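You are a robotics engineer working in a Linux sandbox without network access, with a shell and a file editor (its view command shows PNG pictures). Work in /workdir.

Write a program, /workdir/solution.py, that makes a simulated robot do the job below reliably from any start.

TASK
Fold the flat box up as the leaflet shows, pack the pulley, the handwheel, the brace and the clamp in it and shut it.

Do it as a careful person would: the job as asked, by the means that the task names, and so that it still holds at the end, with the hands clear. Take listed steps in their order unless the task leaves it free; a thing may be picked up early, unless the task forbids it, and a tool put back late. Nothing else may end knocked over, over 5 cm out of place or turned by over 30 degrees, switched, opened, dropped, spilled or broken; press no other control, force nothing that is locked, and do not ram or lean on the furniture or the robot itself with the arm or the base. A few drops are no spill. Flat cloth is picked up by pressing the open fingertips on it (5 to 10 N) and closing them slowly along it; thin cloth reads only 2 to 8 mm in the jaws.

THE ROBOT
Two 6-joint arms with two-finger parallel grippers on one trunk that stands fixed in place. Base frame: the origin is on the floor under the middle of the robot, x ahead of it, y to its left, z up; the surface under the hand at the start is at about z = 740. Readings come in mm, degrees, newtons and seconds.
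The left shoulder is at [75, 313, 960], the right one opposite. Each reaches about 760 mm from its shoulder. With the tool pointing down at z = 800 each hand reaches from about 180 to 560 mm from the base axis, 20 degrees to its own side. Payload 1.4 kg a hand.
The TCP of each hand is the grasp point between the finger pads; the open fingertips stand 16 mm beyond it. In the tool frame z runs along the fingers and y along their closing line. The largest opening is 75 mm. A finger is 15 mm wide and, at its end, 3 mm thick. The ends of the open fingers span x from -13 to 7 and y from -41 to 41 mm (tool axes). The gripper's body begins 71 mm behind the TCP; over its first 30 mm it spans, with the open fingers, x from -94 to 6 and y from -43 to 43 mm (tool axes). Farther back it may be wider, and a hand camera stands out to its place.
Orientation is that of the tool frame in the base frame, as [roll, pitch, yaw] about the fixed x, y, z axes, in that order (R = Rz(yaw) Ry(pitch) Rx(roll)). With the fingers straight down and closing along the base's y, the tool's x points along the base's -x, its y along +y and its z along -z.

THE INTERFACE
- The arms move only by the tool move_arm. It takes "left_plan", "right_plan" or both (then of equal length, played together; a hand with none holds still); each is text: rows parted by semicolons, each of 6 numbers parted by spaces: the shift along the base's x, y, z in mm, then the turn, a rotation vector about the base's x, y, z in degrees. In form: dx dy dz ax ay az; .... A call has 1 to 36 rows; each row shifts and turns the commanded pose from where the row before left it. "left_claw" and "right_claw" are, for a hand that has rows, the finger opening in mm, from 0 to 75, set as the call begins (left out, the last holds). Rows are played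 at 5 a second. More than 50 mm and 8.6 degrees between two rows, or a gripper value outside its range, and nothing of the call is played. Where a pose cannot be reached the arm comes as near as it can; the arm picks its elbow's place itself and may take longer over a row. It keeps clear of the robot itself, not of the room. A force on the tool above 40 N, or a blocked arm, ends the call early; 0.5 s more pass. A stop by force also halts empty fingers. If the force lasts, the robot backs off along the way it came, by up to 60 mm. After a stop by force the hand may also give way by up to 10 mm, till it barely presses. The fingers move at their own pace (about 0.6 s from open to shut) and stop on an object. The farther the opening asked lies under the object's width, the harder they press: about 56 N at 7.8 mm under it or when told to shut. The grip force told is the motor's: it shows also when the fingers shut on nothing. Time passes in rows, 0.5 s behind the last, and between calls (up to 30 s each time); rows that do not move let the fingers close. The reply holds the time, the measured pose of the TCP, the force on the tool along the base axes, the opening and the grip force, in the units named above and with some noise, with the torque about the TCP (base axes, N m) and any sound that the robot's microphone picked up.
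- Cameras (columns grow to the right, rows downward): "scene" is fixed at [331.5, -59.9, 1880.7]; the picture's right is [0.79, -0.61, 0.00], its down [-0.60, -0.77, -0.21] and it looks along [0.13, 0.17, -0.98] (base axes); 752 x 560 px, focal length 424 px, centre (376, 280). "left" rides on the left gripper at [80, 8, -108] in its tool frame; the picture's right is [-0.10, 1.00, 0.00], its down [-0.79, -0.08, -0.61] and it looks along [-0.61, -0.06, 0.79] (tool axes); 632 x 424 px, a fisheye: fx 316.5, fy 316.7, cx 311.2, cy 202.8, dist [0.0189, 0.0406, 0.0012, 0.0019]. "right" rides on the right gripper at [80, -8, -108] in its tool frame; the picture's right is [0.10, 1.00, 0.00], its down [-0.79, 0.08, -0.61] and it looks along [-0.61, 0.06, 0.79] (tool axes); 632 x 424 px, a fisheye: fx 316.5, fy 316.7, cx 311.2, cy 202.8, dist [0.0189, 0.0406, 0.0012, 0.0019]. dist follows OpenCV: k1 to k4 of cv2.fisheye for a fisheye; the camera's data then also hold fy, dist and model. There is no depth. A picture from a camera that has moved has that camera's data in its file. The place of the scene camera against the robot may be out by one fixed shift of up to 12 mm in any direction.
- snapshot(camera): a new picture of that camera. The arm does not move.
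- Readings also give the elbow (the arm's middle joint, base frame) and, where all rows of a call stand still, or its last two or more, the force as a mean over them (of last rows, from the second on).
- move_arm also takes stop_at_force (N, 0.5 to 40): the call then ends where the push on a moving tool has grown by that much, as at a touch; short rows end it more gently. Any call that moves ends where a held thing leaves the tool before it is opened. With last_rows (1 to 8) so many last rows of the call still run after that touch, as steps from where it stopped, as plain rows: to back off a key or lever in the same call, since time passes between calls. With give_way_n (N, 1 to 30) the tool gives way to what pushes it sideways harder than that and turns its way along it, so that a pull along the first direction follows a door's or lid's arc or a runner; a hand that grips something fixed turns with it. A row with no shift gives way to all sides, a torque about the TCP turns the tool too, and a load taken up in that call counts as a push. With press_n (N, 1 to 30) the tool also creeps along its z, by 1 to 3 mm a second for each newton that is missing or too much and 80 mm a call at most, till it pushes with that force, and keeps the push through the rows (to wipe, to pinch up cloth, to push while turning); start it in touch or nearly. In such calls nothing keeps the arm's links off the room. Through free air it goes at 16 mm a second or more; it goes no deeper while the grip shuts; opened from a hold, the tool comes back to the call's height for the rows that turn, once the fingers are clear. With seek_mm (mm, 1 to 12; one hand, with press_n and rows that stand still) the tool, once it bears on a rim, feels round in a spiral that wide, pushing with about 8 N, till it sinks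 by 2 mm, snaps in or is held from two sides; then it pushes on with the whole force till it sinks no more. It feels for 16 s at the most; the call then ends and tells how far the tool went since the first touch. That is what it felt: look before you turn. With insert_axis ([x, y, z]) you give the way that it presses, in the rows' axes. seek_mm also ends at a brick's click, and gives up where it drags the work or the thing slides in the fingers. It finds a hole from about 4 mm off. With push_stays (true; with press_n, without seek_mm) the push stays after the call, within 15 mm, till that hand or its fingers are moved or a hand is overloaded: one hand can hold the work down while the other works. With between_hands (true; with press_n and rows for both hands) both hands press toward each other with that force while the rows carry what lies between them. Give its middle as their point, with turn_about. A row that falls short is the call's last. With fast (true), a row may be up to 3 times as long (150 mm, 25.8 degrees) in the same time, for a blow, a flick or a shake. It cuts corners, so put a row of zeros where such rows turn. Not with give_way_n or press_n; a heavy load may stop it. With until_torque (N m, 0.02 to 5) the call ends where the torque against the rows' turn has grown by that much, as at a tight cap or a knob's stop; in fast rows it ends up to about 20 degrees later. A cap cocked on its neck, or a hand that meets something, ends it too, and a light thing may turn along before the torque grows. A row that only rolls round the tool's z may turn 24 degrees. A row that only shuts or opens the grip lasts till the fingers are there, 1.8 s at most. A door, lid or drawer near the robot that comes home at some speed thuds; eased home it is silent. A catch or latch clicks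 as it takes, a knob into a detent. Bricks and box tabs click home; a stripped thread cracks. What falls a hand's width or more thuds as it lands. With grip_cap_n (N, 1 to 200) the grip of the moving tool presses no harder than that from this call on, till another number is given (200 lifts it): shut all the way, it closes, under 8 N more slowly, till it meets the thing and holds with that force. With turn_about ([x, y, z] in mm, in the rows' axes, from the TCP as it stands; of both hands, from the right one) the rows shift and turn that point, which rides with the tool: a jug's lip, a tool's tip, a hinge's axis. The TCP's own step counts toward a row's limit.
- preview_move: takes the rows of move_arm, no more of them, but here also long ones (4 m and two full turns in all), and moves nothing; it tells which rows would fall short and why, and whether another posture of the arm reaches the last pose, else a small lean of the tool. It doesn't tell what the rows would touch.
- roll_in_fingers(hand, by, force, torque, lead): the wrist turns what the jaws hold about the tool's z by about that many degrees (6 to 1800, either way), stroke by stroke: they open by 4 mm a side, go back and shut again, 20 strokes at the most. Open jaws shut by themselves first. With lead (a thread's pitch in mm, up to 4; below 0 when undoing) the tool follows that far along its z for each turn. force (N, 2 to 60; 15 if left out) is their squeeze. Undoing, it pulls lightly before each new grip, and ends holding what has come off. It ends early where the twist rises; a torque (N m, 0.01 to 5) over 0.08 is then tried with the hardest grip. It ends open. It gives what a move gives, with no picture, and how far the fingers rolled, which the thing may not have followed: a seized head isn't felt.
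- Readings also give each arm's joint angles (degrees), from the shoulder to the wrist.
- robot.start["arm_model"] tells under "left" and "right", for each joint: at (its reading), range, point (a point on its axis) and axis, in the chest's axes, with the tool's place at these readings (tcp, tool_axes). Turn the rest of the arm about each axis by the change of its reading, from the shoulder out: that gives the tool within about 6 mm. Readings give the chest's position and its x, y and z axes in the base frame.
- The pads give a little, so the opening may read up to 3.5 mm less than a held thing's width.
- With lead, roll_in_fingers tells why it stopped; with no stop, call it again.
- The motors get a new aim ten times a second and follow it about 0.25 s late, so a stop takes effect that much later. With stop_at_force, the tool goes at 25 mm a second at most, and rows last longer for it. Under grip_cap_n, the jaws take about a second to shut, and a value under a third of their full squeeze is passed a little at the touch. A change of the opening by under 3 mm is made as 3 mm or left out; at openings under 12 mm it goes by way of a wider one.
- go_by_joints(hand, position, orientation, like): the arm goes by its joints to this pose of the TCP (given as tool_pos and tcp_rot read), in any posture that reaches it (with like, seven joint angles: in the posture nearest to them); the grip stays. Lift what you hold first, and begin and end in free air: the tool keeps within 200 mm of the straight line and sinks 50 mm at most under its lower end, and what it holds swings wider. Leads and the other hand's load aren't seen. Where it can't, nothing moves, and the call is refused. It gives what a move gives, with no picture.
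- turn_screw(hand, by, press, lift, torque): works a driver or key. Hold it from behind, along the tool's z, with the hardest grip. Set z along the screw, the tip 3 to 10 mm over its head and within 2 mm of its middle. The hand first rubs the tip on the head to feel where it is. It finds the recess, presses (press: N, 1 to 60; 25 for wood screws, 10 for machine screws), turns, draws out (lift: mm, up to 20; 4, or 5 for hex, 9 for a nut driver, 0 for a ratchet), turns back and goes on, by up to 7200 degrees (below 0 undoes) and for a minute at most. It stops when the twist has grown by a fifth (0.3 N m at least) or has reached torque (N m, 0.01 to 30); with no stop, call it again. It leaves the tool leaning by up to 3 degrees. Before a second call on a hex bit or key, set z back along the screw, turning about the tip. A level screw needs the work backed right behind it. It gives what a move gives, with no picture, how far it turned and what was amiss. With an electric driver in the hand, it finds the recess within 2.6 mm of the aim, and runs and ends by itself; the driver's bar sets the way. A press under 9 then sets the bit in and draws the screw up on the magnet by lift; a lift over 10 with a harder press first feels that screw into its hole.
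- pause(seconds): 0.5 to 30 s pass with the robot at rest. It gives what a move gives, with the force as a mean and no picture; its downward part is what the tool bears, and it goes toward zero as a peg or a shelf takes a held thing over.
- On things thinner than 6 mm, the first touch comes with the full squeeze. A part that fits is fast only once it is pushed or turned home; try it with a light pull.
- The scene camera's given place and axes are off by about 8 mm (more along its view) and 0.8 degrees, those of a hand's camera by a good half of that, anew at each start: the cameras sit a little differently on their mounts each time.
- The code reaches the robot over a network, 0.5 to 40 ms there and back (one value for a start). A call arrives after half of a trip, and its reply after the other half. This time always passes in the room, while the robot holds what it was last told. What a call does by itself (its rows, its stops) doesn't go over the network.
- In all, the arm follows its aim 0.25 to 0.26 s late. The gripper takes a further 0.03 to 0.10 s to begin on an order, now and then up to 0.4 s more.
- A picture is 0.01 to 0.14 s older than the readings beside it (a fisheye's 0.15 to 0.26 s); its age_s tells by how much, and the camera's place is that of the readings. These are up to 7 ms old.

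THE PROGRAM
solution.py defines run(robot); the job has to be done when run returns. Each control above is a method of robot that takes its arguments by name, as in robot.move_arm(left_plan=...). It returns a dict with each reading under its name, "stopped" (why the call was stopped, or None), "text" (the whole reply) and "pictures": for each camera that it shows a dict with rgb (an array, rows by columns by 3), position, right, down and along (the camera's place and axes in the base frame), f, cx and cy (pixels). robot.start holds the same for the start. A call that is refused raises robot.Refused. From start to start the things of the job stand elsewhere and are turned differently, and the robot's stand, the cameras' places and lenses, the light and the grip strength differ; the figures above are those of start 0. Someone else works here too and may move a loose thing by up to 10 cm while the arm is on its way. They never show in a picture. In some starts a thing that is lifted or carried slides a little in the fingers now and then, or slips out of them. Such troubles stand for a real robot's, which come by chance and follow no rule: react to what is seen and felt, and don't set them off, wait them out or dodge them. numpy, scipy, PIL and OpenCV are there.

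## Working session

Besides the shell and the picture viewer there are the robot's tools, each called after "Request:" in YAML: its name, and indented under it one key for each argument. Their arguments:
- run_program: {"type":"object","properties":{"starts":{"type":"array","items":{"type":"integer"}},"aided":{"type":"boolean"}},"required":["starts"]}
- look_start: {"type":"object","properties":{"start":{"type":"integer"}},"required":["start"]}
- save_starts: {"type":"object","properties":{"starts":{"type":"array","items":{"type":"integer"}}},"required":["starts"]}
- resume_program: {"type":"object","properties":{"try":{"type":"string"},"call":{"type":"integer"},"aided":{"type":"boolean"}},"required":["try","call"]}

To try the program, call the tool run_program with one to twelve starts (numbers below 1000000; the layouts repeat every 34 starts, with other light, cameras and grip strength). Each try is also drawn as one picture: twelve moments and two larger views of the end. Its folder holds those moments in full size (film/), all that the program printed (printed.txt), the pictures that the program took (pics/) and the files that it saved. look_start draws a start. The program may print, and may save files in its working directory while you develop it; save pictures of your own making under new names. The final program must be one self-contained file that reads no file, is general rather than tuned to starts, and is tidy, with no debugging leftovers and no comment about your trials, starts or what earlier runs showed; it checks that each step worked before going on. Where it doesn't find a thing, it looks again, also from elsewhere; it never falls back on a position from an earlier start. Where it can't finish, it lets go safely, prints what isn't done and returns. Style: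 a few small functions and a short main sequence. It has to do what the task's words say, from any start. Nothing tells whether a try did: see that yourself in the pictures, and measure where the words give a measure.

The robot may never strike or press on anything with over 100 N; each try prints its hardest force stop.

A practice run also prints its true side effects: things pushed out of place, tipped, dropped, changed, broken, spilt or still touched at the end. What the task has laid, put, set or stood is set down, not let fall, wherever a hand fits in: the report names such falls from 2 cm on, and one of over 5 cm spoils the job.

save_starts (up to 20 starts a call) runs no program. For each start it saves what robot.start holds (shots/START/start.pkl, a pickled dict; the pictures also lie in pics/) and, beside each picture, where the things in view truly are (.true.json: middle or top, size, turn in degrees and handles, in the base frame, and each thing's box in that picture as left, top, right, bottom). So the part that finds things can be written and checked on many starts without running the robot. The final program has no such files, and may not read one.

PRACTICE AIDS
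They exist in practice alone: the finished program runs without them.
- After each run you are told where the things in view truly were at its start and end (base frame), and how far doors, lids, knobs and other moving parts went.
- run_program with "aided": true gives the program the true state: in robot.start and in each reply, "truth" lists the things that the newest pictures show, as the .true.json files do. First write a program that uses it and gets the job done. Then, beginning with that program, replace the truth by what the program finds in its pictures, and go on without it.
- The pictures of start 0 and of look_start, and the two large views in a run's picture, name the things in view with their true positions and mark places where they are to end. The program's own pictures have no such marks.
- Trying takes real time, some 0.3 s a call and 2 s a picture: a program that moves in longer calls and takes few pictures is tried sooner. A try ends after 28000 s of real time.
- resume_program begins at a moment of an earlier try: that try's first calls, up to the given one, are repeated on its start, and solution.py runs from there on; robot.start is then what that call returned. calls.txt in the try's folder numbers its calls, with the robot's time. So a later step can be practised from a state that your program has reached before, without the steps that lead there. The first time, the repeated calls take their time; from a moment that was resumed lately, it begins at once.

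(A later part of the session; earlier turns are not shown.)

```bash
cd /workdir; cat src/g_crease.py src/h_walls.py
```

```text
# ---------------------------------------------------------------- the side walls

WALL = 48.2  # from a side's hinge to its edge


def pin(job, x, y, force, width=75):
    """Presses the card down with both left fingertips, as near to a spot as they reach; gives the touch."""
    def pressed(nearer, heading):
        R = rot(Z, heading) @ rot(X, 43) @ upright(90)
        return [Touch((x, y - nearer, 3.5), R, (0, -force / 7, -force)), Touch((x, y - nearer, 45) - 20 * R[:, 2], R)]
    touch, above = pressed(*job.choose('left', product(range(0, 121, 20), (0, 12, 24)), pressed))
    job.approach('left', above, width)
    job.move('left', [touch.pushing(0, 0, 0), touch])
    need(job.push('left')[2] < -0.4 * force, 'the hand does not hold the card down')
    return touch


def unpin(job, touch):
    job.move('left', [touch.pushing(0, 0, 0), Touch(touch.point - 40 * touch.R[:, 2] + 50 * Z, touch.R)], step=15)
    job.home('left')


def bite(job, at, steepest):
    """Prises the edge of a flat panel up with one finger while the other holds the card down; tells whether it did."""
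    def pinned(pitch, width):
        return at(inner, level, pitch, -width / 2, (-7, -18))

    def let_go():
        job.move('right', [at(inner, 3, 0, -33, (0, -6)), at(inner, 3, 0, -37.5), at(inner + 2, 22, -4, -37.5)], 75, step=8)
    gap, pitch = 3.5, -4
    for _ in range(4):
        outer, inner = WALL + gap, WALL + gap - 75
        job.move('right', [at(outer, 15, pitch, 37.5), at(outer, 4, pitch, 37.5), at(outer, 0, pitch, 37.5, (0, -2))]
                 + [at(inner, 5.5, pitch, -37.5, (0, -force), 15.5) for force in (9, 16)], step=6)
        before = at.tip(job, 'right', 37.5)[0]
        level = 5.5 - np.clip((23 + job.push('right')[2]) / 4, -4, 2.5)
        job.move('right', [at(inner, level, pitch, -width / 2, (-1, -16), width / 2 - 26) for width in np.linspace(75, 68, 9)],
                 55, cap=10)
        if job.grip('right') > 4:
            break
        stuck = before - at.tip(job, 'right', job.width('right') / 2)[0] < 8
        pitch, gap = (pitch + 1.2, gap - 1) if stuck else (pitch - 1, gap + 2)
        let_go()
    else:
        return False
    inner, held = at.tip(job, 'right', -job.width('right') / 2)[0] + 1, 0
    for goal, squeeze in ((4, 7), (10, 10), (14, 6), (20, 9))[:4 if steepest > 14 else 3]:
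        width = job.width('right')
        job.move('right', [pinned(pitch + (goal - pitch) * k, width - k) for k in (0.25, 0.5, 0.75, 1)], width - squeeze, cap=15)
        pitch, level = goal, level - np.clip((21 + job.push('right')[2]) / 5, -2, 2)
        held += job.grip('right') > 3
    let_go()
    return held >= 3


def prise(job, at, steepest):
    """Bites at a flat panel till its edge stays off the table; tells whether it may do so."""
    good = 0
    for _ in range(4):
        good += bite(job, at, steepest)
        if good == 2:
            break
    return good > 0


def on_panel(at, angle, outward, push):
    """The touch of the outer finger on the back of a panel that stands at this angle."""
    c, s = np.cos(np.radians(angle)), np.sin(np.radians(angle))
    pitch = np.interp(angle, [45, 90, 120], [-outward, -min(outward, 5), 0])
    force = push * np.interp(angle, [120, 170], [-1, -0.2]), push * np.interp(angle, [105, 170], [0, -1])
    if angle < 90:
        deep = min(np.interp(angle, [45, 90], [11, 0.31 * WALL]), WALL * s - 1)
        return at(WALL * c + 1.5 + deep * np.tan(np.radians(pitch)), 1.5 + WALL * s - deep, pitch, 30, force)
    return at(0.69 * WALL * c + 1.5 * s, 1.5 + 0.69 * WALL * s - 1.5 * c, pitch, 30, force)


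def felt_angle(job, at):
    """The angle of the panel that the outer finger pushes."""
    x, z = at.tip(job, 'right', job.width('right') / 2)
    if x > 0:
        return np.degrees(np.arccos(min((x - 1.5) / WALL, 1)))
    return np.degrees(np.arctan2(z - 1.5, x) - 3 / np.hypot(x, z))


def push_over(job, at, outward, angle, top=138):
    """Pushes a panel whose edge is off the table up and over to the top angle; gives the angle that it will keep."""
    push = 8
    job.move('right', [at(WALL + 10, 20, -outward, 30), on_panel(at, angle, outward, 0).by(7 * at.way + 3 * Z)], 60, step=8)
    at.origin[2] += np.clip(-(job.push('right')[2] + 1) / 3, 0, 4)  # the finger may be on the table already
    beside = on_panel(at, angle, outward, 0)
    job.move('right', [beside.by(5 * at.way), beside, on_panel(at, angle, outward, push)], step=5)
    for _ in range(12):
        goal = min(angle + 28, top)
        angles = np.linspace(angle, goal, 4)[1:]
        job.move('right', [on_panel(at, a, outward, push) for a in angles], step=4, turn=4, hold=1)
        angle = felt_angle(job, at)
        trace(job, 'push', round(goal), round(push, 1), 'felt', round(angle), 'g', job.grip('right'), job.robot.changes(), job.robot.place())  # dev
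        if angle > top - 4 or job.grip('right') < 0.5:
            break
        push = np.clip(push + np.clip((goal - angle) / 9, -4, 2), 4.5, 14)
    held = job.grip('right') > 0.5
    if held:
        job.wait(10)
    back = [on_panel(at, a, outward, 0) for a in np.linspace(angle, 0.5 * angle, 5)]
    job.move('right', back + [back[-1].by(60 * Z)], step=12)
    return 0.64 * (angle - 10) if held else 12


def measure_fold(job, name, hinge, way):
    """Looks at a panel from inside the box, which shows steep angles, and if it is low from above its hinge."""
    along = np.degrees(np.arctan2(way[1], way[0])) + np.array([90, -90])
    job.belief.loosen(PLACE, [3, 3, 2])
    for inside, claw in ((115, 0), (10, 75)):
        job.hover('right', job.view('right', hinge - inside * way, along), claw)
        job.look('right', {name: range(0, 125, 5)})
        if job.box.fold[name] > 65:
            return


def fold_side(job, name):
    """Folds a flat side so far over that it springs back to nearly upright."""
    way = np.array(PANELS[name][2])
    hinge = 96.5 * way + [0, 45]

    def reach(outward, steepest, lean, flip):
        at = Plane(hinge, way, flip, lean)
        return [at(WALL - 71, 3, steepest, -30, (-7, -18)), at(WALL, 25, -outward, 30, (-8, 0)), at(-25, 15, 0, 30)]
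    options = product((12, 8, 4, 0), (20, 14), -way[0] * np.array([18, 10, 0, -10]), (1, -1))
    outward, steepest, lean, flip = job.choose('right', options, reach, 4)
    at = Plane(hinge, way, flip, lean)
    for _ in range(4):
        angle = job.box.fold[name]
        if angle >= 76:
            return
        job.home('right')
        held = pin(job, -38 * way[0], -60, 22)
        job.approach('right', at(WALL + 10, 25 + angle / 2, -8, 37.5), 75)
        at.origin[2] += job.feel('right', at(WALL - 66, 4.2, 5, -37.5))
        trace(job, 'level', at.origin[2].round(1))  # dev
        job.move('right', [at(WALL + 10, 18, -4, 37.5)])
        if angle > 28 or prise(job, at, steepest):
            job.belief.expect({name: push_over(job, at, outward, max(angle, 12))}, 8)
        unpin(job, held)
        measure_fold(job, name, hinge, way)
        trace(job, name, round(job.box.fold[name]), 'truly', job.robot.folds().get(name))  # dev
    need(job.box.fold[name] >= 70, f'the {name} does not stay up')


# ---------------------------------------------------------------- ears and the double front wall

FRONT = Plane((0, 0), (0, 1), -1, 0)  # the left hand's plane, its camera toward the robot


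def bend(job, name, at, top, rest, early=0):
    """Takes a panel by its faces and swings it to the top angle, from which it springs back to the rest angle.

    at(angle, back) is the right hand's touch on the panel, drawn back by so much.
    """
    if job.box.fold[name] > 20:
        with suppress(Failed):
            job.look('right', {name: range(0, 100, 5)})
    angle = max(job.box.fold[name], 0)
    job.belief.expect({name: rest / 2}, 15)  # the best guess if it gets away
    job.move('right', [at(angle, 52), at(angle)], step=14)
    job.move('right', [at(max(angle, early))], 0, hold=3)
    need(1 < job.width('right') < 5, f'the {name} is not in the fingers')
    swung = job.move('right', [at(a) for a in np.linspace(max(angle, early), top, 17)[1:]], hold=1)
    trace(job, name, 'top', job.robot.changes(), job.robot.place())  # dev
    need(swung and 1 < job.width('right') < 5, f'the {name} has not followed the fingers')
    job.wait(10)
    job.move('right', [at(a) for a in np.linspace(top, rest, 8)[1:]])
    job.move('right', [at(rest), at(rest), at(rest, 56)], 30, step=15)
    job.belief.expect({name: rest - 2}, 4)
    job.belief.loosen(PLACE, [3, 3, 1])


def fold_ear(job, name):
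    """Swings an ear inward about its upright hinge while the left hand holds the blank down."""
    side, point, (_, half), _ = PANELS[name]
    end = np.sign(point[0])

    def swing(lean, early, stand, heading):
        T = rot(-end * Y, max(job.box.fold[side], stand) - 88)

        def at(angle, back=0):
            reach = [0.1 * end * back, 0, 29 + back] + 42 * half * rot(Z, end * half * angle) @ Y
            return Touch([96.5 * end, 81 * half, 1.5] + T @ reach,
                         T @ rot(Z, end * half * max(angle, early)) @ rot(end * X, lean) @ upright(heading))
        return at
    away = -10 if name == 'near front ear' else 0  # the lean that takes the gripper past the left hand
    options = sorted(product((0, -10, 10, -20, 20), (0, 15, 30), (80, 90), (90, -90)),
                     key=lambda o: abs(o[0] - away) / 20 + o[1] / 30 + o[2] / 15)
    option = job.choose('right', options, lambda *o: [swing(*o)(0, 52), swing(*o)(85, 56), *map(swing(*o), range(0, 153, 19))], 4)
    job.home('right')
    held = pin(job, *((-65 * end, -170) if half < 0 else (0, -100)), 12, 42)
    at, early = swing(*option), option[1]
    job.approach('right', at(job.box.fold[name], 52), 60)
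    bend(job, name, at, *((154, 94) if half > 0 else (146, 85)), early)
    unpin(job, held)
    job.belief.loosen(ANGLES[FOLDS.index(side)], 2)


# the planes in which each hand may take a wall by its faces: the near side wall, and the double front wall
HOLDS = {'right': [((96.5, 50), (1, 0), 1, lean) for lean in (-30, -20, -10, 0)],
         'left': [((x, -80.7), (0, -1), 1, lean) for lean, x in product((0, -12, -24, -32, -39), (0, 25, 50))]}


def wall_touches(*plane):
    """The touches by which a hand comes down to a wall, holds it, and leaves it."""
    return [Plane(*plane)(x, z, 0) for x, z in ((10, 80), (10, 18), (0, 18), (6, 80))]


def hold_wall(job, hand, plane=None):
    """Takes a wall by its faces; gives the touch."""
    above, beside, touch, _ = wall_touches(*plane or job.choose(hand, HOLDS[hand], wall_touches))
    job.approach(hand, above, 56)
    job.move(hand, [beside, touch], step=14)
    job.move(hand, [touch], 0, hold=3)
    thinnest, thickest = (1, 5) if hand == 'right' else (6, 14)
    need(thinnest < job.width(hand) < thickest, 'the wall is not in the fingers')
    return touch


def let_wall_go(job, hand, touch):
    job.move(hand, [touch])
    job.move(hand, [touch, touch, touch.by(62 * Z)], 40, step=14)


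def route(job, goal):
    """Poses from where the box is to a goal, bowed so as to pass what else is there."""
    here, points = job.belief.x[PLACE], footprint(job)
    line = np.linspace(here, here + np.r_[(goal - here)[:2], wrap(goal[2] - here[2])], 11)
    swell = np.sin(np.linspace(0, np.pi, 11))[:, None]
    bows = np.array(list(product(range(-48, 49, 8), range(-48, 49, 8), [0])))
    cost = crowding(job, line + swell * bows[:, None], points).mean(1) + np.linalg.norm(bows, axis=1)
    return line + swell * bows[cost.argmin()]


def carry(job, hand, goal):
    """Lifts the box a little by a wall and sets it down at a pose, or as near to it as one hold allows."""
    def touches(count, plane):
        return [job.riding(touch, pose) for touch in wall_touches(*plane) for pose in poses[:count:2]]
    job.home(OTHER[hand])
    poses = route(job, goal)
    count, plane = job.choose(hand, product((11, 7, 5), HOLDS[hand]), touches, 3)
    touch, way = hold_wall(job, hand, plane), route(job, goal)[:count]
    job.move(hand, [job.riding(touch.by(15 * Z), pose) for pose in way], step=12, turn=4, hold=1)
    job.belief.x[PLACE] = way[-1]
    let_wall_go(job, hand, touch)
    job.belief.loosen(PLACE, [5, 5, 3])
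    job.look(hand)


def sweep_up(job, hand, wall, raised, under, top):
    """Slips shut fingers under a flat panel while the other hand raises the box, and sweeps the panel up to an angle.

    under(angle, out) is the fingers' touch under the panel, so far out toward its edge.
    """
    holder, outside = OTHER[hand], under(0, 45)
    job.approach(hand, outside.by(60 * Z), 0)
    job.move(hand, [outside.by(20 * Z)], step=14, other=[raised])
    job.move(hand, [outside, under(0)], step=12)
    job.move(hand, [under(4), under(8)], other=[wall, wall.pushing(0, 0, -14)])
    trace(job, 'under', job.robot.changes(), job.robot.place())  # dev
    job.move(hand, [under(angle) for angle in np.linspace(8, top, 13)[1:]], step=14, hold=1)
    trace(job, 'sweep', job.robot.changes(), job.robot.place())  # dev
    job.wait(10)
    job.move(hand, [*(under(k * top) for k in (0.85, 0.7, 0.55, 0.4)), under(0.3 * top, 35)], step=14)
    let_wall_go(job, holder, wall)
    job.home(holder)
    job.belief.loosen(PLACE, [4, 4, 1.5])


def raise_front(job):
    """Sweeps the front panel upright, so that it stays half way up."""
    def under(angle, out=0):
        c, s = np.cos(np.radians(angle)), np.sin(np.radians(angle))
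        return FRONT(-84 - (80 + out) * c, max((80 + out) * s - 3 * c, 0) + 8 * c * c, 55 - angle / 15, 0, (2 * s, 2 * s * c))
    if job.box.fold['front'] < 35:
        wall = hold_wall(job, 'right')
        sweep_up(job, 'left', wall, wall.by(42 * Z), under, 95)
        job.hover('left', job.view('left', (0, -90), (0, 180, 30, 150)))
        job.belief.loosen(ANGLES[[FOLDS.index('rim'), FOLDS.index('inner')]], 3)
        job.look('left', {'front': range(0, 95, 5)})
        job.home('left')
    need(job.box.fold['front'] > 35, 'the front wall does not stay up')


def on_inner(at, wall, angle, along, pitch, width, push, inward=0):
    """The touch of the inner finger on the inner wall, along from the top of the front wall, at these angles of both."""
    wall, angle = np.radians([wall, angle])
    normal = np.array([np.sin(angle), np.cos(angle)])
    y, z = [-84 - 48.5 * np.cos(wall) - along * np.cos(angle), 3 + 48.5 * np.sin(wall) + along * np.sin(angle)] - 3 * normal
    return at(y, z, pitch, width / 2, push * normal + [inward, 0])


ROLL = [[(65, 70, 36, 48, 30, 1)],
        [(70, 75, 36, 46, 46, 1)] * 2,
        [(72, 77, 36, 45, 62, 1)] * 2,
        [(90, 95, 42, 45, 62, 4), (90, 120, 41, 42, 62, 6), (88, 145, 39, 38, 62, 6)],
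        [(82, 160, 38, 34, 62, 6), (78, 177, 37, 28, 52, 6)],
        [(78, 200, 36, 18, 42, 7, 2)],
        [(80, 225, 35, 10, 33, 7, 5)]]


def seat_tabs(job, at, heard):
    """Squeezes the inner wall against the outer one, and strokes it down with less and less squeeze till its tabs click."""
    job.move('left', [at(-52, 10, 0, 18)], 36, step=8)
    job.move('left', [at(-60, 10, 0, 13), at(-66, 12, -4, 10), at(-76, 17, -8, 5)], 0, step=8, hold=3)
    if 6 < job.width('left') < 14:
        job.move('left', [at(-76, 22, 0, 5)], 0, cap=14, hold=3)
        for squeeze, z in ((14, 18), (10, 15), (7, 12), (4, 9)):
            if job.clicks == heard:
                job.move('left', [at(-76, z, 0, 5, (0, -squeeze))], 0, cap=squeeze, step=2, hold=3)
    job.move('left', [at(-61, 12, 0, 20)], 40, hold=3)


def press_rim(job):
    """Presses on the top of the double wall with the back of a finger."""
    touch = FRONT(-38, 36, 48)
    job.hover('left', touch.by(45 * Z), 0, 80)
    job.move('left', [touch, touch.pushing(0, 0, -20)], step=8, hold=2)
    trace(job, 'rim', job.push('left'), job.clicks, job.robot.changes(), job.robot.place())  # dev
    job.move('left', [touch, touch.by(45 * Z)])


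def roll_front(job):
    """Rolls the inner wall over the ears and down into the box, and presses it till its tabs click."""
    wall, angle, heard = hold_wall(job, 'right'), job.box.fold['front'], job.clicks
    at = job.plane('left', lambda at: [at(-76, 17, -8, 5), at(-52, 10, 0, 18), at(-61, 80, 0, 20)])
    first = on_inner(at, angle, angle, 36, 50, 30, 0)
    job.approach('left', first.by([0, -45, 5]), 30)
    job.move('left', [first.by([0, -30, -6]), first])
    for stage in ROLL:
        job.move('left', [on_inner(at, *place) for place in stage], stage[-1][4], step=8)
        trace(job, 'roll', job.robot.changes(), job.robot.place())  # dev
    job.move('left', [at(-66, 21, 3, 11, (2, -4))], 22, step=8)
    for _ in range(6):
        seat_tabs(job, at, heard)
        job.move('left', [at(-61, 80, 0, 20)], step=20)
        press_rim(job)
        if job.clicks > heard:
            break
        job.move('left', [at(-61, 80, 0, 20), at(-61, 12, 0, 20)], 40, step=14)
    let_wall_go(job, 'right', wall)
    job.home('right')
    need(job.clicks > heard, 'the tabs of the front wall have not clicked')
    job.belief.locked = {name: 89.5 for name in FOLDS if re.search('front|rim|inner|side', name)}
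    job.belief.expect(job.belief.locked, 1.5)
    job.hover('left', job.view('left', (0, -60), (0, 180, 30, 150)))
    job.belief.loosen(PLACE, [4, 4, 1.5])
    job.look('left')
```

```bash
cd /workdir; cat src/i_lid.py src/j_pack.py src/k_main.py; cat dev/tail.py dev/all.py dev/mk.sh
```

```text
# ---------------------------------------------------------------- back wall and lid

def lid_point(back, lid, along):
    """y and z of the point of the lid that lies along from its hinge, with back wall and lid at these angles."""
    a, b = np.radians([back, back + lid])
    return np.array([84 + 48 * np.cos(a) + along * np.cos(b), 1.5 + 48 * np.sin(a) + along * np.sin(b)])


def look_at_lid(job):
    """Looks at back wall and lid from the side; gives how far the lid is from lying shut."""
    job.belief.loosen(PLACE, [3, 3, 1])
    job.hover('right', job.view('right', (30, 110), (180, 210, 150, 240), 240), 75)
    job.look('right', {'back': range(0, 95, 5), 'lid': range(-5, 100, 5)})
    return 180 - job.box.fold['back'] - job.box.fold['lid']


def raise_lid(job):
    """Sweeps the lid up with the back wall, so far that both stay well off the table."""
    def sweep(at):
        def under(angle, out=0):
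            y, z = lid_point(min(0.84 * angle, 90), max(0.16 * angle, angle - 90), 173 + out)
            return at(y, z + max(7 - angle, 0), -52)
        return under
    if job.box.fold['back'] < 30:
        at = job.plane('right', lambda at: [sweep(at)(0, 45).by(60 * Z), *map(sweep(at), range(0, 121, 20))])
        job.home('right')
        wall, tip = hold_wall(job, 'left'), rot(X, 10)
        sweep_up(job, 'right', wall, Touch(wall.point + [0, -3, 2], tip @ wall.R), sweep(at), 120)
        job.belief.expect({'back': 42, 'lid': 10}, 6)
        look_at_lid(job)
    need(job.box.fold['back'] > 30, 'the back wall does not stay up')


def astride(job, name, folds, point, way, camera):
    """The touch with a panel between the fingers at these folds; point and the tool's axes are given on the flat blank."""
    origin, R = Box([0, 0, 0, *{**job.box.fold, **folds}.values()]).frames[name]
    return Touch(origin + R @ point - TABLE * Z, R @ np.c_[camera, np.cross(way, camera), way])


def bend_on_lid(job, name, swing, options, top, rest):
    """Bends a panel of the raised lid, in the best of some ways, while the left hand holds the box."""
    job.home('right')
    wall = hold_wall(job, 'left')
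    look_at_lid(job)
    at = swing(*job.choose('right', options, lambda *o: [swing(*o)(0, 52), swing(*o)(rest, 35), *map(swing(*o), np.linspace(0, top, 6))]))
    job.hover('right', at(job.box.fold[name], 52), 60)
    bend(job, name, at, top, rest)
    let_wall_go(job, 'left', wall)


def fold_wing(job, name):
    """Swings a wing inward, taken from the lid's upper end; the lid is raised meanwhile as the arm needs it."""
    end = np.sign(PANELS[name][1][0])

    def swing(tilt, rise):
        def at(angle, back=0):
            folds = {name: angle, 'back': job.box.fold['back'] + 5 + rise * min(angle / 93, 1)}
            return astride(job, name, folds, [119.5 * end, 253 + back, 0], -R @ Y, -end * R @ X)
        R = rot(Z, -end * tilt)
        return at
    bend_on_lid(job, name, swing, product((10, 20, 0) if end > 0 else (30, 20, 45, 10), (0, 15, 35)), 155, 93)


def fold_flap(job):
    """Bends the flap part way in, and lowers the lid a little for the last of it."""
    def swing(tilt, flip):
        def at(angle, back=0):
            folds = {'flap': angle, 'back': job.box.fold['back'] - max(angle - 58, 0) / 2.5}
            return astride(job, 'flap', folds, [0, 304 + back, 0], -R @ Y, flip * R @ X)
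        R = rot(Z, tilt)
        return at
    bend_on_lid(job, 'flap', swing, product((0, 15, -15, 30, -30), (1, -1)), 100, 58)
    job.home('right')


def behind_lid(at, back, lid, along, pitch=50, force=(0, 0)):
    """The touch of the upper of the open fingers on the lid's outside."""
    slope = np.radians(back + lid)
    y, z = lid_point(back, lid, along) + 4 * np.array([np.sin(slope), -np.cos(slope)])
    return at(y, z - 1, -pitch, -37.5, force)


def bracing(at, push):
    """The touch with the lower finger high on the back wall, where the upper one keeps the lid two thirds down."""
    return at(87, 40, -37, 37.5, (-push, -1))


def on_corner(at, lid, flap, push=0):
    """The touch of the half open left fingers astride the lid's front edge, one tip on the lid and one on the flap."""
    c, s = np.cos(np.radians(90 + lid + flap)), np.sin(np.radians(90 + lid + flap))
    y, z = lid_point(90, lid, 158) + [25 * c + 1.5 * s, 25 * s - 1.5 * c]
    pitch = np.degrees(np.arcsin(25 / 32 * np.sin(np.radians(flap)))) + lid - 90
    return at(y, z, max(pitch, 8), -16, (push, -1))


def on_lid(at, lid, pitch, push):
    """The touch of the farther of the half open left fingers on the lid."""
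    y, z = lid_point(90, lid, 131)
    return at(y, z + 1, pitch, 16, (0, -push))


def lower_lid(job):
    """Pushes the back wall upright and the lid well down while the left fingers stop the box; gives the right hand's plane."""
    back, lid = job.box.fold['back'], job.box.fold['lid']
    stages = [(back, lid, 135, 50), (50, 5, 120, 50), (60, 10, 105, 50), (75, 12, 90, 50), (85, 15, 80, 50),
              (90, 22, 75, 50), (90, 35, 72, 46), (90, 48, 69, 41)]

    def way(at):
        return [behind_lid(at, max(a, back), max(b, lid), along, pitch) for a, b, along, pitch in stages] + [bracing(at, 0)]
    at = job.plane('right', lambda at: [way(at)[0].by([0, 60, 10]), *way(at)[::2]])
    stop = FRONT(-86, 36, 50)
    job.approach('left', stop.by([0, -45, 40]), 0)
    job.move('left', [stop.by(-12 * Y), stop])
    job.hover('right', way(at)[0].by([0, 70, 0]), 75)
    job.move('right', way(at), step=8, hold=1)
    trace(job, 'low', job.robot.changes(), job.robot.place())  # dev
    job.move('left', [stop.by(-50 * Y)])
    job.belief.expect({'back': 88, 'lid': 58, 'near back ear': 90, 'far back ear': 90}, 4)
    job.belief.loosen(PLACE, [2, 5, 1.5])
    job.belief.loosen(ANGLES[FOLDS.index('flap')], 5)
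    return at


def tuck_in(job):
    """Lowers the lid, bends its flap inward with a left finger, tucks it in and presses the lid home."""
    behind = lower_lid(job)
    job.hover('left', FRONT(-135, 135, 35), 32)
    job.look('left')
    job.move('right', [bracing(behind, 1)], hold=1)
    trace(job, 'brace', job.robot.changes(), job.robot.place())  # dev
    at = job.plane('left', lambda at: [on_corner(at, 70, 120, 7), on_lid(at, 81, -5, 2), on_lid(at, 91, -8, 6)])
    corners = [on_corner(at, lid, job.box.fold['flap']) for lid in (50, 57, 64, 70)]
    job.move('left', [corners[0].by([0, -35, 10]), *corners], step=8, hold=1)
    trace(job, 'take', job.robot.changes(), job.robot.place())  # dev
    for flap, push in ((78, 2), (100, 5), (120, 7)):
        job.move('left', [on_corner(at, 70, flap, push)], step=5, hold=1, other=[bracing(behind, push)])
        trace(job, 'die', job.robot.changes(), job.robot.place())  # dev
    job.move('left', [on_corner(at, 75, 115, 7), on_corner(at, 79.5, 108, 5)], step=4, hold=1)
    need(job.push('left')[2] > -12, 'the flap does not go in')
    trace(job, 'tuck', job.robot.changes(), job.robot.place())  # dev
    job.move('left', [on_lid(at, 80, 25, 2), on_lid(at, 80, 10, 2), on_lid(at, 81, -5, 2)], step=6, hold=1)
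    trace(job, 'out', job.robot.changes(), job.robot.place())  # dev
    job.move('left', [on_lid(at, 91, -8, 6)], step=4, hold=1)
    trace(job, 'home', job.robot.changes(), job.robot.place())  # dev
    job.wait(10)
    job.move('right', [bracing(behind, 0).by(shift) for shift in ([0, 8, 5], [0, 50, 70])], step=12)
    job.move('left', [on_lid(at, 88, -8, 0), on_lid(at, 88, 0, 0).by([0, -30, 60])], step=8)
    job.belief.expect({'back': 88, 'lid': 92, 'flap': 88, 'near wing': 90, 'far wing': 90}, 3)


def press_lid(job):
    """Presses on the front of a lid that is tucked in."""
    touch = FRONT(-55, 51, 30)
    job.home('right')
    job.hover('left', touch.by(50 * Z), 0)
    job.move('left', [touch, touch.pushing(0, 0, -8)], step=6, hold=8)
    job.move('left', [touch, touch.by(50 * Z)])


def shut(job):
    """Shuts the lid, and sees that it stays shut."""
    for rounds_left in (2, 1, 0):
        job.home('left')
        gape = look_at_lid(job)
        trace(job, 'gape', round(gape, 1), job.robot.folds().get('back', 0) + job.robot.folds().get('lid', 0))  # dev
        if gape < 1.5 or not rounds_left:
            break
        (press_lid if gape < 12 else tuck_in)(job)
    need(gape < 5, 'the lid does not stay shut')


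# ---------------------------------------------------------------- packing

# a part seen from above, as a test on points x + iy around its middle
SHAPES = {
    'pulley': lambda z: abs(z) < 21,
    'handwheel': lambda z: abs(z) < 19.5 + 2.5 * np.cos(6 * np.angle(z)),
    'brace': lambda z: (np.maximum(abs(z.real), abs(z.imag)) < 20) & (z.real + z.imag < 7),
    'clamp': lambda z: (abs(z) < 13) | (abs(z.real) < 23) & (abs(z.imag) < 3.5),
    'on edge': lambda z: (abs(z.real) < 21) & (abs(z.imag) < 10),
}
# where a part may be taken: the point between the fingers, their closing direction, its tolerance, the width
GRIPS = {
    'pulley': [((0, 0, 0), angle, 7, 42) for angle in range(0, 180, 15)],
    'handwheel': [((0, 0, 0), angle, 12, 40) for angle in (30, 90, 150)],
    'brace': [((0, -15, 0), 0, 10, 40), ((-15, 0, 0), 90, 10, 40)],
    'clamp': [((0, 0, 0), 90, 30, 26), ((0, 0, 0), 0, 4, 46)],
    'on edge': [((0, 0, 0), 90, 20, 18)],
}
BEDS = {'pulley': (-42, 29), 'handwheel': (42, 29), 'brace': (44, -25), 'clamp': (-42, -25)}


class Sighting(NamedTuple):
    score: float
    shape: str
    middle: tuple
    turn: float


def sighting(job, part):
    """What the left hand's camera shows of a part near where it was last seen."""
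    pic, near, grid = job.picture('left'), job.parts[part], np.arange(-80, 81.0)
    z, colour = grid[:, None] + 1j * grid, coloured_like(pic, part)
    layers = [np.dstack([near[0] + z.real, near[1] + z.imag, np.full(z.shape, TABLE + h)]) for h in (5, 21)]
    seen = np.minimum(*(pic.read(colour, job.belief.project(pic, layer)) for layer in layers))

    def match(name, turn):
        shape = SHAPES[name](z[50:-50, 50:-50] * np.exp(-1j * np.radians(turn))).astype(np.float32)
        _, score, _, (j, i) = cv2.minMaxLoc(cv2.matchTemplate(seen, 2 * shape - 1, cv2.TM_CCORR))
        return Sighting(score / shape.sum() - 0.15 * (name != part), name, (near[0] + i - 50, near[1] + j - 50), turn)
    best = max(match(name, turn) for name in (part, 'on edge') for turn in range(0, 360, 3))
    trace(job, part, np.round(best.score, 2), best.shape, np.round(best.middle), best.turn, job.robot.T.get(part, {}).get('centre'))  # dev
    if best.score < 0.3:
        return None
    job.parts[part] = best.middle
    return best


def look_near(job, part):
    spot = job.spot(job.parts[part])[:2]
    job.hover('left', job.view('left', spot, job.heading('left', spot) + np.array([0, -30, 30])), 75)
    return sighting(job, part)


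def find_part(job, part):
    """Looks at a part where it was last seen, and if it is not there, wherever its colour shows."""
    last = job.parts[part]
    elsewhere = (spot for pic in lookouts(job, 'left')
                 for spot in sorted(spots_of(job.belief, pic, part), key=lambda spot: np.linalg.norm(spot - last))[:1])
    for job.parts[part] in chain([last], elsewhere):
        seen = look_near(job, part)
        if seen:
            return seen
    job.parts[part] = last
    raise Failed(f'the {part} is not to be seen')


def plan_grip(job, part, seen):
    """The touches that take a part and set it level on its bed in the box, and its width between the fingers."""
    here, turn = job.spot(seen.middle), seen.turn - job.box.yaw
    others = np.array([job.spot(place) for name, place in job.parts.items() if name != part])

    def touches(point, angle, width, tilt, heading):
        lies, laid, R = rot(Z, turn), rot(Z, heading - angle), upright(angle) @ rot(Y, -tilt)
        return [Touch(here + lies @ point + (8 + tilt / 12) * Z, lies @ R),
                Touch([*BEDS[part], 9 + tilt / 12] + laid @ point / 2, laid @ R)]
    options = []
    for (point, along, tolerance, width), off, flip in product(GRIPS[seen.shape], (0, 0.5, -0.5, 1, -1), (90, -90)):
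        angle = along + off * tolerance + flip
        twist = abs(wrap(turn + angle - job.heading('left', here[:2])))
        fingers = [here + rot(Z, turn) @ (point + rot(Z, angle) @ Y * k * (width / 2 + 12)) for k in (1, -1)]
        crowded = sum(np.maximum(34 - np.linalg.norm(others - finger, axis=1), 0).sum() for finger in fingers)
        cost = 15 * abs(off) + twist / 5 + 100 / tolerance + 10 * crowded
        options += [(cost + 1.5 * tilt + heading / 2, (point, angle, width, tilt, heading))
                    for tilt, heading in product((0, 10, 20, 30, 40), (90, 110)) if twist < 115]
    best = job.choose('left', [option for _, option in sorted(options)],
                      lambda *option: [touch.by(z * Z) for touch in touches(*option) for z in (0, 62)], 9)
    return *touches(*best), best[2]


def packed(job, part):
    x, y, _ = job.spot(job.parts[part])
    return abs(x) < 80 and -62 < y < 68


def take_part(job, part, seen):
    """Grips a part that may be moved meanwhile; gives the touches at which it is taken and to be laid."""
    for _ in range(4):
        before = seen.middle
        job.hover('left', plan_grip(job, part, seen)[0].by(55 * Z), 75, 75)
        seen = sighting(job, part)
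        need(seen, f'the {part} has gone')
        if np.hypot(*np.subtract(seen.middle, before)) < 8:
            break
    take, lay, width = plan_grip(job, part, seen)
    job.move('left', [take.by(55 * Z), take.by(20 * Z), take], width + 22, step=12, hold=1)
    job.move('left', [take], 0, hold=3)
    if abs(job.width('left') - width) > 8:
        job.move('left', [take, take, take.by(55 * Z)], 75)
        raise Failed(f'the {part} is not in the fingers')
    return take, lay


def set_down(job, touch):
    job.move('left', [touch.by(60 * Z), touch.by(15 * Z), touch], hold=1)
    trace(job, 'laid', job.width('left'), job.push('left'))  # dev
    job.move('left', [touch], job.width('left') + 12, hold=3)
    job.move('left', [touch.by(60 * Z)], step=15)


def pack(job, part):
    """Takes a part from wherever it lies and sets it down in the box, unless it is seen to lie there."""
    for _ in range(3):
        seen = find_part(job, part)
        if packed(job, part):
            return
        take, lay = take_part(job, part, seen)
        job.move('left', [take.by(55 * Z)], step=12)
        try:
            job.hover('left', lay.by(60 * Z), height=80)
        except Failed:
            job.hover('left', take.by(60 * Z), height=80)
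            set_down(job, take)
            raise
        need(job.width('left') > 10, f'the {part} has slipped out of the fingers')
        with suppress(Failed):
            job.look('left')
        job.parts[part] = job.box(*BEDS[part], 0)[:2]
        set_down(job, lay)
    raise Failed(f'the {part} does not get into the box')


def check_packing(job):
    for part in PARTS:
        pack(job, part)


# ---------------------------------------------------------------- the job

FIRST = Place(345, -200, 180, 60)
INSIDE = Place(410, -200, 180, 172)
EARS = Place(365, -220, 180, 92, tuple((x, -235) for x in (-40, 0, 40, 90)))
LEFT = Place(360, -80, 180, 92, ((-40, 440), (40, 440)))
TURNED = Place(458, -80, 131, 110, give=(0.12, 1, 0.13))
STEPS = [(None, survey), (None, pull_clear), (FIRST, calibrate_left),
         (FIRST, fold_side, 'far side'), (INSIDE, fold_side, 'near side'),
         *((EARS, fold_ear, f'{end} {half} ear') for half in ('front', 'back') for end in ('far', 'near')),
         (EARS, raise_front), (LEFT, roll_front), (LEFT, raise_lid),
         (TURNED, fold_wing, 'far wing'), (TURNED, fold_wing, 'near wing'), (LEFT, fold_flap), (LEFT, press_rim),
         *((LEFT, pack, part) for part in PARTS), (LEFT, check_packing), (LEFT, shut)]


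def bring(job, place):
    """Brings the box to a place unless it is there."""
    if place not in job.places:
        job.places[place] = free_pose(job, place)
    for _ in range(6):
        miss = job.places[place] - job.belief.x[PLACE]
        if abs(miss[0]) < 14 and abs(miss[1]) < 30 and abs(wrap(miss[2])) < 8:
            return
        if job.box.fold['near side'] > 65:
            carry(job, 'left' if job.belief.locked else 'right', job.places[place])
        else:
            slide(job, job.places[place])
    raise Failed('the box does not get to its place')


def withdraw(job):
    """Lets go of what the hands hold or press, and takes them clear of the box."""
    for hand in ('right', 'left'):
        p, R = job.reading(hand)
        if p[2] < TABLE + 150 or job.width(hand) > 1 and job.grip(hand) > 3:
            grip = {hand + '_claw': min(job.width(hand) + 20, 75), 'grip_cap_n': 200}
            job.play({hand: [(p, R)] * 3 + [(p - 45 * R[:, 2] + 25 * Z, R)]}, 12, 8, 0, **grip)
    for hand in SIDE:
        with suppress(Failed):
            job.home(hand, 240)
    for hand in SIDE:
        job.home(hand, 240)


def attempt(job, place, step, *what):
    """Does a step; after a mishap it clears the hands, finds the box anew and tries again."""
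    trouble = None
    for _ in range(5):
        try:
            if trouble:
                withdraw(job)
                find_box(job)
            if place:
                bring(job, place)
            return step(job, *what)
        except (Failed, job.robot.Refused) as mishap:
            trouble = mishap
            print(f'{title(step, *what)}: {trouble}')
            trace(job, 'MISHAP', title(step, *what), trouble, job.robot.changes(), job.robot.place())  # dev
    raise Failed(trouble)


def title(step, *what):
    return ' '.join([step.__name__.replace('_', ' '), *what])


def run(robot):
    job, todo = Job(robot), list(STEPS)
    try:
        while todo:
            attempt(job, *todo[0])
            todo.pop(0)
    except Failed:
        print('Not done:', ', '.join(title(*step[1:]) for step in todo))
    try:
        withdraw(job)
    except (Failed, robot.Refused) as trouble:
        print('The hands are not clear:', trouble)


# ================= development harness
import pickle, time
np.set_printoptions(precision=1, suppress=True, linewidth=200)
_LOG = open('log.txt', 'w'); _V = open('moves.txt', 'w')
TRUE = {'front': 'front wall', 'rim': 'wall top', 'inner': 'inner wall', 'back': 'back wall', 'lid': 'lid', 'flap': 'lid flap', 'near side': 'right side', 'far side': 'left side',
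        'near wing': 'right lid wing', 'far wing': 'left lid wing', 'near front ear': 'right front ear', 'far front ear': 'left front ear', 'near back ear': 'right back ear', 'far back ear': 'left back ear'}
class Spy:
    def __init__(s, robot): s.r = robot; s.start = robot.start; s.n = 0; s.T = {}; s.shown = {}; s.log = []; s.take(robot.start); s.Refused = robot.Refused
    def take(s, rep):
        new = {t['name']: t for t in rep.get('truth', [])}; s.T.update(new); s.t = rep.get('time_s', getattr(s, 't', 0))
        if 'flat box' in new: s.new = new
    def __getattr__(s, name):
        if name.startswith('_') or name == 'new': raise AttributeError(name)
        def call(**k):
            rep = getattr(s.r, name)(**k); s.n += 1; s.take(rep); return rep
        return call
    def folds(s): return {k: s.T['flat box ' + v]['now'] for k, v in TRUE.items() if 'flat box ' + v in s.T}
    def place(s):
        if not hasattr(s, 'new'): return np.zeros(3)
        b = s.new['flat box']; c = complex(*b['centre'][:2]); M = {'right side': 96.5, 'left side': -96.5, 'front wall': -84j, 'back wall': 84j}
        P = np.array([(v, complex(*s.new['flat box ' + n]['pivot'][:2])) for n, v in M.items() if 'flat box ' + n in s.new] + [(0, c)])
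        if len(P) < 4: return np.array([c.real, c.imag, b['yaw']])
        m = P.mean(0); e = np.sum((P[:, 1] - m[1]) * np.conj(P[:, 0] - m[0])); e /= abs(e); c = m[1] - e * m[0]
        return np.array([c.real, c.imag, np.degrees(np.angle(e))])
    def changes(s):
        ch = {k: round(v) for k, v in s.folds().items() if abs(v - s.shown.get(k, 0)) > 1.5}; s.shown.update(ch); return ch or ''
def trace(job, *a):
    for f in (_LOG, _V): print(job.robot.n, *a, file=f, flush=True)
def trace_move(job, ways):
    import sys
    f = sys._getframe(2)
    while f.f_code.co_name in ('move', 'fly', 'hover', 'home', 'play', 'approach'): f = f.f_back
    extra = [l.strip()[:110] for l in job.now['text'].split('\n') if 'reach' in l or 'heard' in l]; ch = job.robot.changes()
    for h in ways:
        q, qa = ik(h, *job.reading(h))[0], ik(h, *job.aim[h])[0]
        job.robot.log.append((job.robot.n, f.f_code.co_name, h, q, qa, job.now[h + '_contact_force'], job.tip(h)))
        print(job.robot.n, f.f_code.co_name, h[0], job.tip(h).round().astype(int), 'F', job.push(h).round().astype(int), 'w', job.width(h), 'g', round(job.grip(h)), (job.now['stopped'] or '')[:70], extra or '', ch, file=_V, flush=True)
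    if job.now['stopped'] or any('reach' in e for e in extra): print(job.robot.n, f.f_code.co_name, 'STOP', (job.now['stopped'] or '')[:70], extra or '', file=_LOG, flush=True)
def trace_look(job, what):
    e = job.belief.x[:3] - job.robot.place(); e[2] = wrap(e[2]); F = job.robot.folds()
    print(job.robot.n, 'look', what, job.belief.x[:3], 'err', e, {k: (round(v), round(F[k])) for k, v in job.box.fold.items() if k in F and abs(v - F[k]) > 3} or '', file=_V, flush=True)
def checkpoint(job, name):
    spy = job.robot
    pickle.dump(({**{k: v for k, v in job.__dict__.items() if k not in ('robot', 'now', 'belief')}, 'places': {tuple(k): v for k, v in job.places.items()}}, {k: v for k, v in job.now.items() if k != 'pictures'}, {k: v for k, v in job.belief.__dict__.items() if k != 'made'}, spy.n, spy.T, spy.shown), open('cp_%s.pkl' % name.replace(' ', '_'), 'wb'))
    pickle.dump(spy.log, open('log.pkl', 'wb'))
    trace(job, '== %s t=%.0f' % (name, spy.t), spy.place(), {k: round(v) for k, v in spy.folds().items() if abs(v) > 3})
def begin(robot, run=None, name=None):
    spy = Spy(robot)
    if run is None: return Job(spy)
    job = Job.__new__(Job); d, now, b, spy.n, T, spy.shown = pickle.load(open('/workdir/runs/%s/cp_%s.pkl' % (run, name.replace(' ', '_')), 'rb'))
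    job.__dict__.update(d); job.robot, job.now, job.belief = spy, now, Belief(); job.belief.__dict__.update(b); spy.T = {**T, **spy.T}
    return job
def brief(v): return v if isinstance(v, str) else [brief(u) for u in v] if np.iterable(v) else round(float(v), 2) if 0 < abs(v) < 1 else round(float(v))
def trace_choice(job, hand, best):
    import sys
    name = sys._getframe(2).f_code.co_name
    if name not in ('view', 'drag') or best[0] < 5: print(job.robot.n, 'choose', name, hand[0], brief(best[1]), round(best[0]), file=_V, flush=True)
def guarded(job, *steps):
    try:
        for name, step in steps: step(); checkpoint(job, name)
    except Failed as e: trace(job, 'FAILED', e); checkpoint(job, 'failed')
def go(job, after=None, until=None):
    names = [title(*s[1:]) for s in STEPS]; todo = STEPS[names.index(after) + 1 if after else 0:names.index(until) + 1 if until else None]
    job.__dict__.setdefault('places', {})
    try:
        for s in todo: attempt(job, *s); checkpoint(job, title(*s[1:]))
        trace(job, 'ALL DONE')
    except Failed as e: trace(job, 'FAILED', e); checkpoint(job, 'failed')
    except Exception:
        import traceback; trace(job, 'CRASH', traceback.format_exc())
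    try: withdraw(job)
    except Failed as e: trace(job, 'HANDS NOT CLEAR', e)
def run(robot):
    go(begin(robot))
cd /workdir; cat src/*.py dev/tail.py "$@" > solution.py; python3 -m py_compile solution.py
```

```bash
cd /workdir; cp -r src dev/src_r118; grep -n "== check packing" runs/118_start324/moves.txt; awk '/== check packing/{f=1} f' runs/118_start324/moves.txt | cut -c1-230 | head -90
```

```text
581:546 == check packing t=1272 [ 364. -192. -180.] {'front': 89, 'rim': 90, 'inner': 89, 'back': 37, 'lid': 10, 'flap': 58, 'near side': 89, 'far side': 89, 'near wing': 90, 'far wing': 92, 'near front ear': 90, 'far front ear': 90, 'near back ear': 90, 'far back ear': 91}
546 == check packing t=1272 [ 364. -192. -180.] {'front': 89, 'rim': 90, 'inner': 89, 'back': 37, 'lid': 10, 'flap': 58, 'near side': 89, 'far side': 89, 'near wing': 90, 'far wing': 92, 'near front ear': 90, 'far front ear': 90, 
547 shut l [ 117 -697  184] F [ 1  2 -1] w 74.9 g 0   
548 look_at_lid r [121 109 240] F [-1  0  0] w 74.6 g 0   
550 look right 0.99/0.5 [ 360.5 -198.1  180.1] err [-3.5 -6.1  0.1] {'near wing': (94, 90)}
550 gape 133.3 46.8
550 choose plane r [[0, 0], [0, 1], -1, 30] 14
551 lower_lid l [   0 -131   75] F [ 0  0 -1] w 0.0 g 36   
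553 look left 0.94/0.5 [ 359.7 -196.8  180.1] err [-4.  -4.8 -0.4] {'near wing': (93, 90)}
554 lower_lid l [ -1 -86  36] F [-3  2 -1] w 0.0 g 36   
555 lower_lid r [  2 312  95] F [0 0 0] w 74.6 g 0   
556 lower_lid r [-2 61 76] F [-2  0 -4] w 74.6 g 1   {'back': 90, 'lid': 48}
557 lower_lid r [-3 56 65] F [ 0 -1  0] w 74.9 g 0   {'lid': 61}
557 low  [ 364. -191. -180.]
558 lower_lid l [  -1 -135   34] F [ 2 -1  2] w 0.0 g 36   
559 tuck_in l [  -1 -134  134] F [-2  2  1] w 32.0 g 0   
561 look left 1.00/0.5 [ 358.  -196.7  179.7] err [-5.8 -5.7 -1. ] {'near wing': (93, 90)}
562 tuck_in r [-2 54 64] F [ 1  0 -3] w 74.6 g 0   
562 brace  [ 361.6 -189.  -179.5]
562 choose plane l [[0, 0], [0, 1], -1, 30] 22
563 tuck_in l [  0 -72  92] F [ 1 -2  0] w 32.0 g 0   {'lid': 74}
563 take  [ 361. -189. -180.]
564 tuck_in l [  2 -68  86] F [1 0 0] w 32.0 g 1   {'lid': 76, 'flap': 71}
564 tuck_in r [ 1 54 63] F [ 1 -1  0] w 74.6 g 1   {'lid': 76, 'flap': 71}
564 die  [ 361. -190. -180.]
565 tuck_in l [  1 -56  86] F [-1  7 -3] w 32.2 g 2   {'back': 86, 'lid': 79, 'flap': 95, 'near back ear': 89, 'far back ear': 89}
565 tuck_in r [ 1 55 61] F [ 0 -5 -1] w 74.9 g 1   {'back': 86, 'lid': 79, 'flap': 95, 'near back ear': 89, 'far back ear': 89}
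565 die  [ 362. -190.  180.]
566 tuck_in l [  0 -40  87] F [ 1  2 -2] w 32.5 g 2   {'lid': 76, 'flap': 129}
566 tuck_in r [ 1 55 61] F [ 2 -6 -2] w 74.9 g 2   {'lid': 76, 'flap': 129}
566 die  [ 363. -189.  179.]
567 tuck_in l [ -1 -49  69] F [ 0  2 -1] w 32.2 g 2   {'lid': 82, 'flap': 132}
567 tuck  [ 361. -184.  178.]
568 tuck_in l [ -4 -40  89] F [ -6   9 -22] w 38.0 g 32   {'lid': 92, 'flap': 113}
568 out  [ 364. -187.  177.]
569 tuck_in l [ -6 -34  92] F [ -3   4 -14] w 37.2 g 27 stopped in row 8 (left hand): the force on the tool passed its limit a  {'flap': 116}
569 MISHAP shut a hand has met something  [ 366. -191.  177.]
570 withdraw r [ 28  79 114] F [0 1 2] w 74.6 g 0   {'near wing': 88}
571 withdraw l [ 19 -40 142] F [-1  2  2] w 57.2 g 0   {'back': 81, 'lid': 61, 'flap': 80, 'far wing': 89}
572 withdraw l [ 118 -705  174] F [ 0  0 -1] w 57.2 g 0   {'back': 62, 'lid': 58, 'flap': 74}
573 withdraw r [118 294 187] F [ 0 -1 -1] w 74.6 g 0   {'back': 52, 'lid': 56}
574 search scene 0.91
574 look scene 0.75/None [ 342.6 -175.3   -0.4] err [  -5.1   -5.3 -179.8] {'back': (91, 52), 'lid': (61, 56), 'flap': (58, 74), 'near wing': (93, 88), 'far wing': (92, 89)}
574 choose carry l [11, [[0, -81], [0, -1], 1, 0]] -264
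575 hold_wall l [-24   1  50] F [ -1  -1 -10] w 57.2 g 1  ['left hand out of reach, approached as far as the arm can: row 34 (row 34: joint 4 at its end (1 is at the shou'] {'back': 50, 'lid': 54}
576 hold_wall l [-48 -21  28] F [ 1  0 -2] w 57.2 g 0  ["left hand out of reach, approached as far as the arm can: row 6 (row 6: the arm can't take that pose from this"] {'back': 41, 'lid': 65}
576 MISHAP shut the left hand does not get through  [ 307.  -217.6 -175.4]
577 withdraw l [-48 -19  49] F [ 1 -1 -1] w 74.9 g 0  ['left hand out of reach, approached as far as the arm can: row 6 (row 6: joint 4 at its end (1 is at the should'] {'back': 44, 'lid': 55}
578 withdraw l [-98 677 224] F [-2 -2 -2] w 74.9 g 0   
579 withdraw l [-98 677 186] F [ 0  0 -1] w 74.9 g 0   
580 search scene 0.89
580 look scene 0.64/None [ 302.9 -221.3  184.3] err [-4.2 -3.7 -0.2] {'back': (91, 44), 'lid': (61, 55), 'flap': (58, 75), 'near wing': (93, 88), 'far wing': (92, 89)}
580 choose carry l [11, [[25, -81], [0, -1], 1, 0]] 3
581 hold_wall l [ 25 -91  80] F [-1 -1  0] w 55.9 g 0   
583 look left 0.56/None [ 303.1 -222.   184.3] err [-3.8 -4.3 -0.3] {'back': (92, 44), 'lid': (60, 55), 'flap': (59, 75), 'near wing': (94, 88), 'far wing': (92, 89)}
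584 hold_wall l [ 23 -80  18] F [-2  6 -1] w 55.9 g 0   
585 hold_wall l [ 24 -81  16] F [ 2 -3  0] w 8.6 g 53   
586 carry l [ -40 -106   32] F [-1  4  0] w 8.6 g 53   
587 let_wall_go l [ 25 -82  18] F [-3  4  0] w 8.6 g 54   
588 let_wall_go l [ 24 -80  78] F [ 1 -3  1] w 39.5 g 0   
590 look left 0.61/None [ 357.6 -195.7  179.7] err [-3.2 -6.7 -0.9] {'back': (91, 44), 'lid': (61, 54), 'flap': (67, 74), 'near wing': (93, 88), 'far wing': (92, 89)}
591 shut l [ 109 -695  187] F [2 2 0] w 39.5 g 0   
592 look_at_lid r [120 110 241] F [ 2  0 -1] w 74.6 g 0   
594 look right 0.99/0.5 [ 357.  -195.1  179.8] err [-4.  -6.1 -1.2] {'flap': (67, 74), 'near wing': (93, 88), 'far wing': (92, 89)}
594 gape 82.4 97.5
594 choose plane r [[0, 0], [0, 1], -1, 10] 9
595 lower_lid l [  -1 -131   76] F [-1 -1 -1] w 0.0 g 41   
597 look left 0.80/None [ 356.  -194.5  180. ] err [-4.7 -5.5 -0.6] {'near wing': (93, 88), 'far wing': (92, 89)}
598 lower_lid l [  0 -86  37] F [-1  1 -2] w 0.0 g 40   
599 lower_lid r [  1 200 141] F [0 0 0] w 74.6 g 0   
600 lower_lid r [-7 50 99] F [ 1 -5 -6] w 74.4 g 0 stopped in row 26 (right hand): the force on the tool passed its limit  {'back': 63, 'lid': 61, 'far wing': 87, 'near back ear': 100, 'far back ear': 100}
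600 MISHAP shut a hand has met something  [ 367. -167. -177.]
601 withdraw r [  7  85 142] F [0 0 1] w 74.6 g 0   {'back': 53, 'lid': 56}
602 withdraw l [   0 -130   81] F [ 3 -2  1] w 20.0 g 0   {'near back ear': 91}
603 withdraw l [ 105 -690  189] F [2 0 0] w 20.0 g 0   {'far back ear': 91}
604 withdraw r [117 301 181] F [-1  2  0] w 74.6 g 0   
605 search scene 1.0
605 look scene 0.63/None [ 361.2 -214.7   -0.4] err [ -7.1 -33.  178.2] {'back': (43, 53), 'near wing': (93, 87), 'far back ear': (87, 91), 'far wing': (92, 87)}
605 choose carry l [11, [[0, -81], [0, -1], 1, 0]] -393
606 hold_wall l [-38  48  48] F [ -4  -1 -12] w 56.4 g 2  ['left hand out of reach, approached as far as the arm can: row 34 (row 34: joint 4 at its end (1 is at the shou'] 
607 hold_wall l [-72  15  22] F [ 1 -3 -2] w 55.9 g 0  ["left hand out of reach, approached as far as the arm can: row 6 (row 6: the arm can't take that pose from this"] {'back': 32, 'lid': 78}
607 MISHAP shut the left hand does not get through  [ 339.2 -207.4 -174.3]
608 withdraw l [-73  22  41] F [-1  2  0] w 74.9 g 0  ['left hand out of reach, approached as far as the arm can: row 6 (row 6: joint 4 at its end (1 is at the should'] {'back': 45, 'lid': 58}
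609 withdraw l [-99 707 227] F [ 0  0 -2] w 74.9 g 0   {'lid': 55}
610 withdraw l [-117  713  186] F [0 1 0] w 74.9 g 0   
611 search scene 1.05
611 look scene 0.91/0.5 [ 334.4 -209.9  185.1] err [-4.7 -2.3 -0.7] {'near wing': (93, 87), 'far back ear': (87, 91), 'far wing': (92, 87)}
611 choose carry l [11, [[50, -81], [0, -1], 1, 0]] 12
612 hold_wall l [ 50 -89  80] F [ 0  1 -2] w 55.9 g 0   
614 look left 0.98/0.5 [ 334.  -210.3  185.2] err [-5.1 -2.6 -0.4] {'near wing': (93, 87), 'far back ear': (88, 91), 'far wing': (92, 87)}
615 hold_wall l [ 50 -81  16] F [-3  5 -1] w 55.9 g 0   
```

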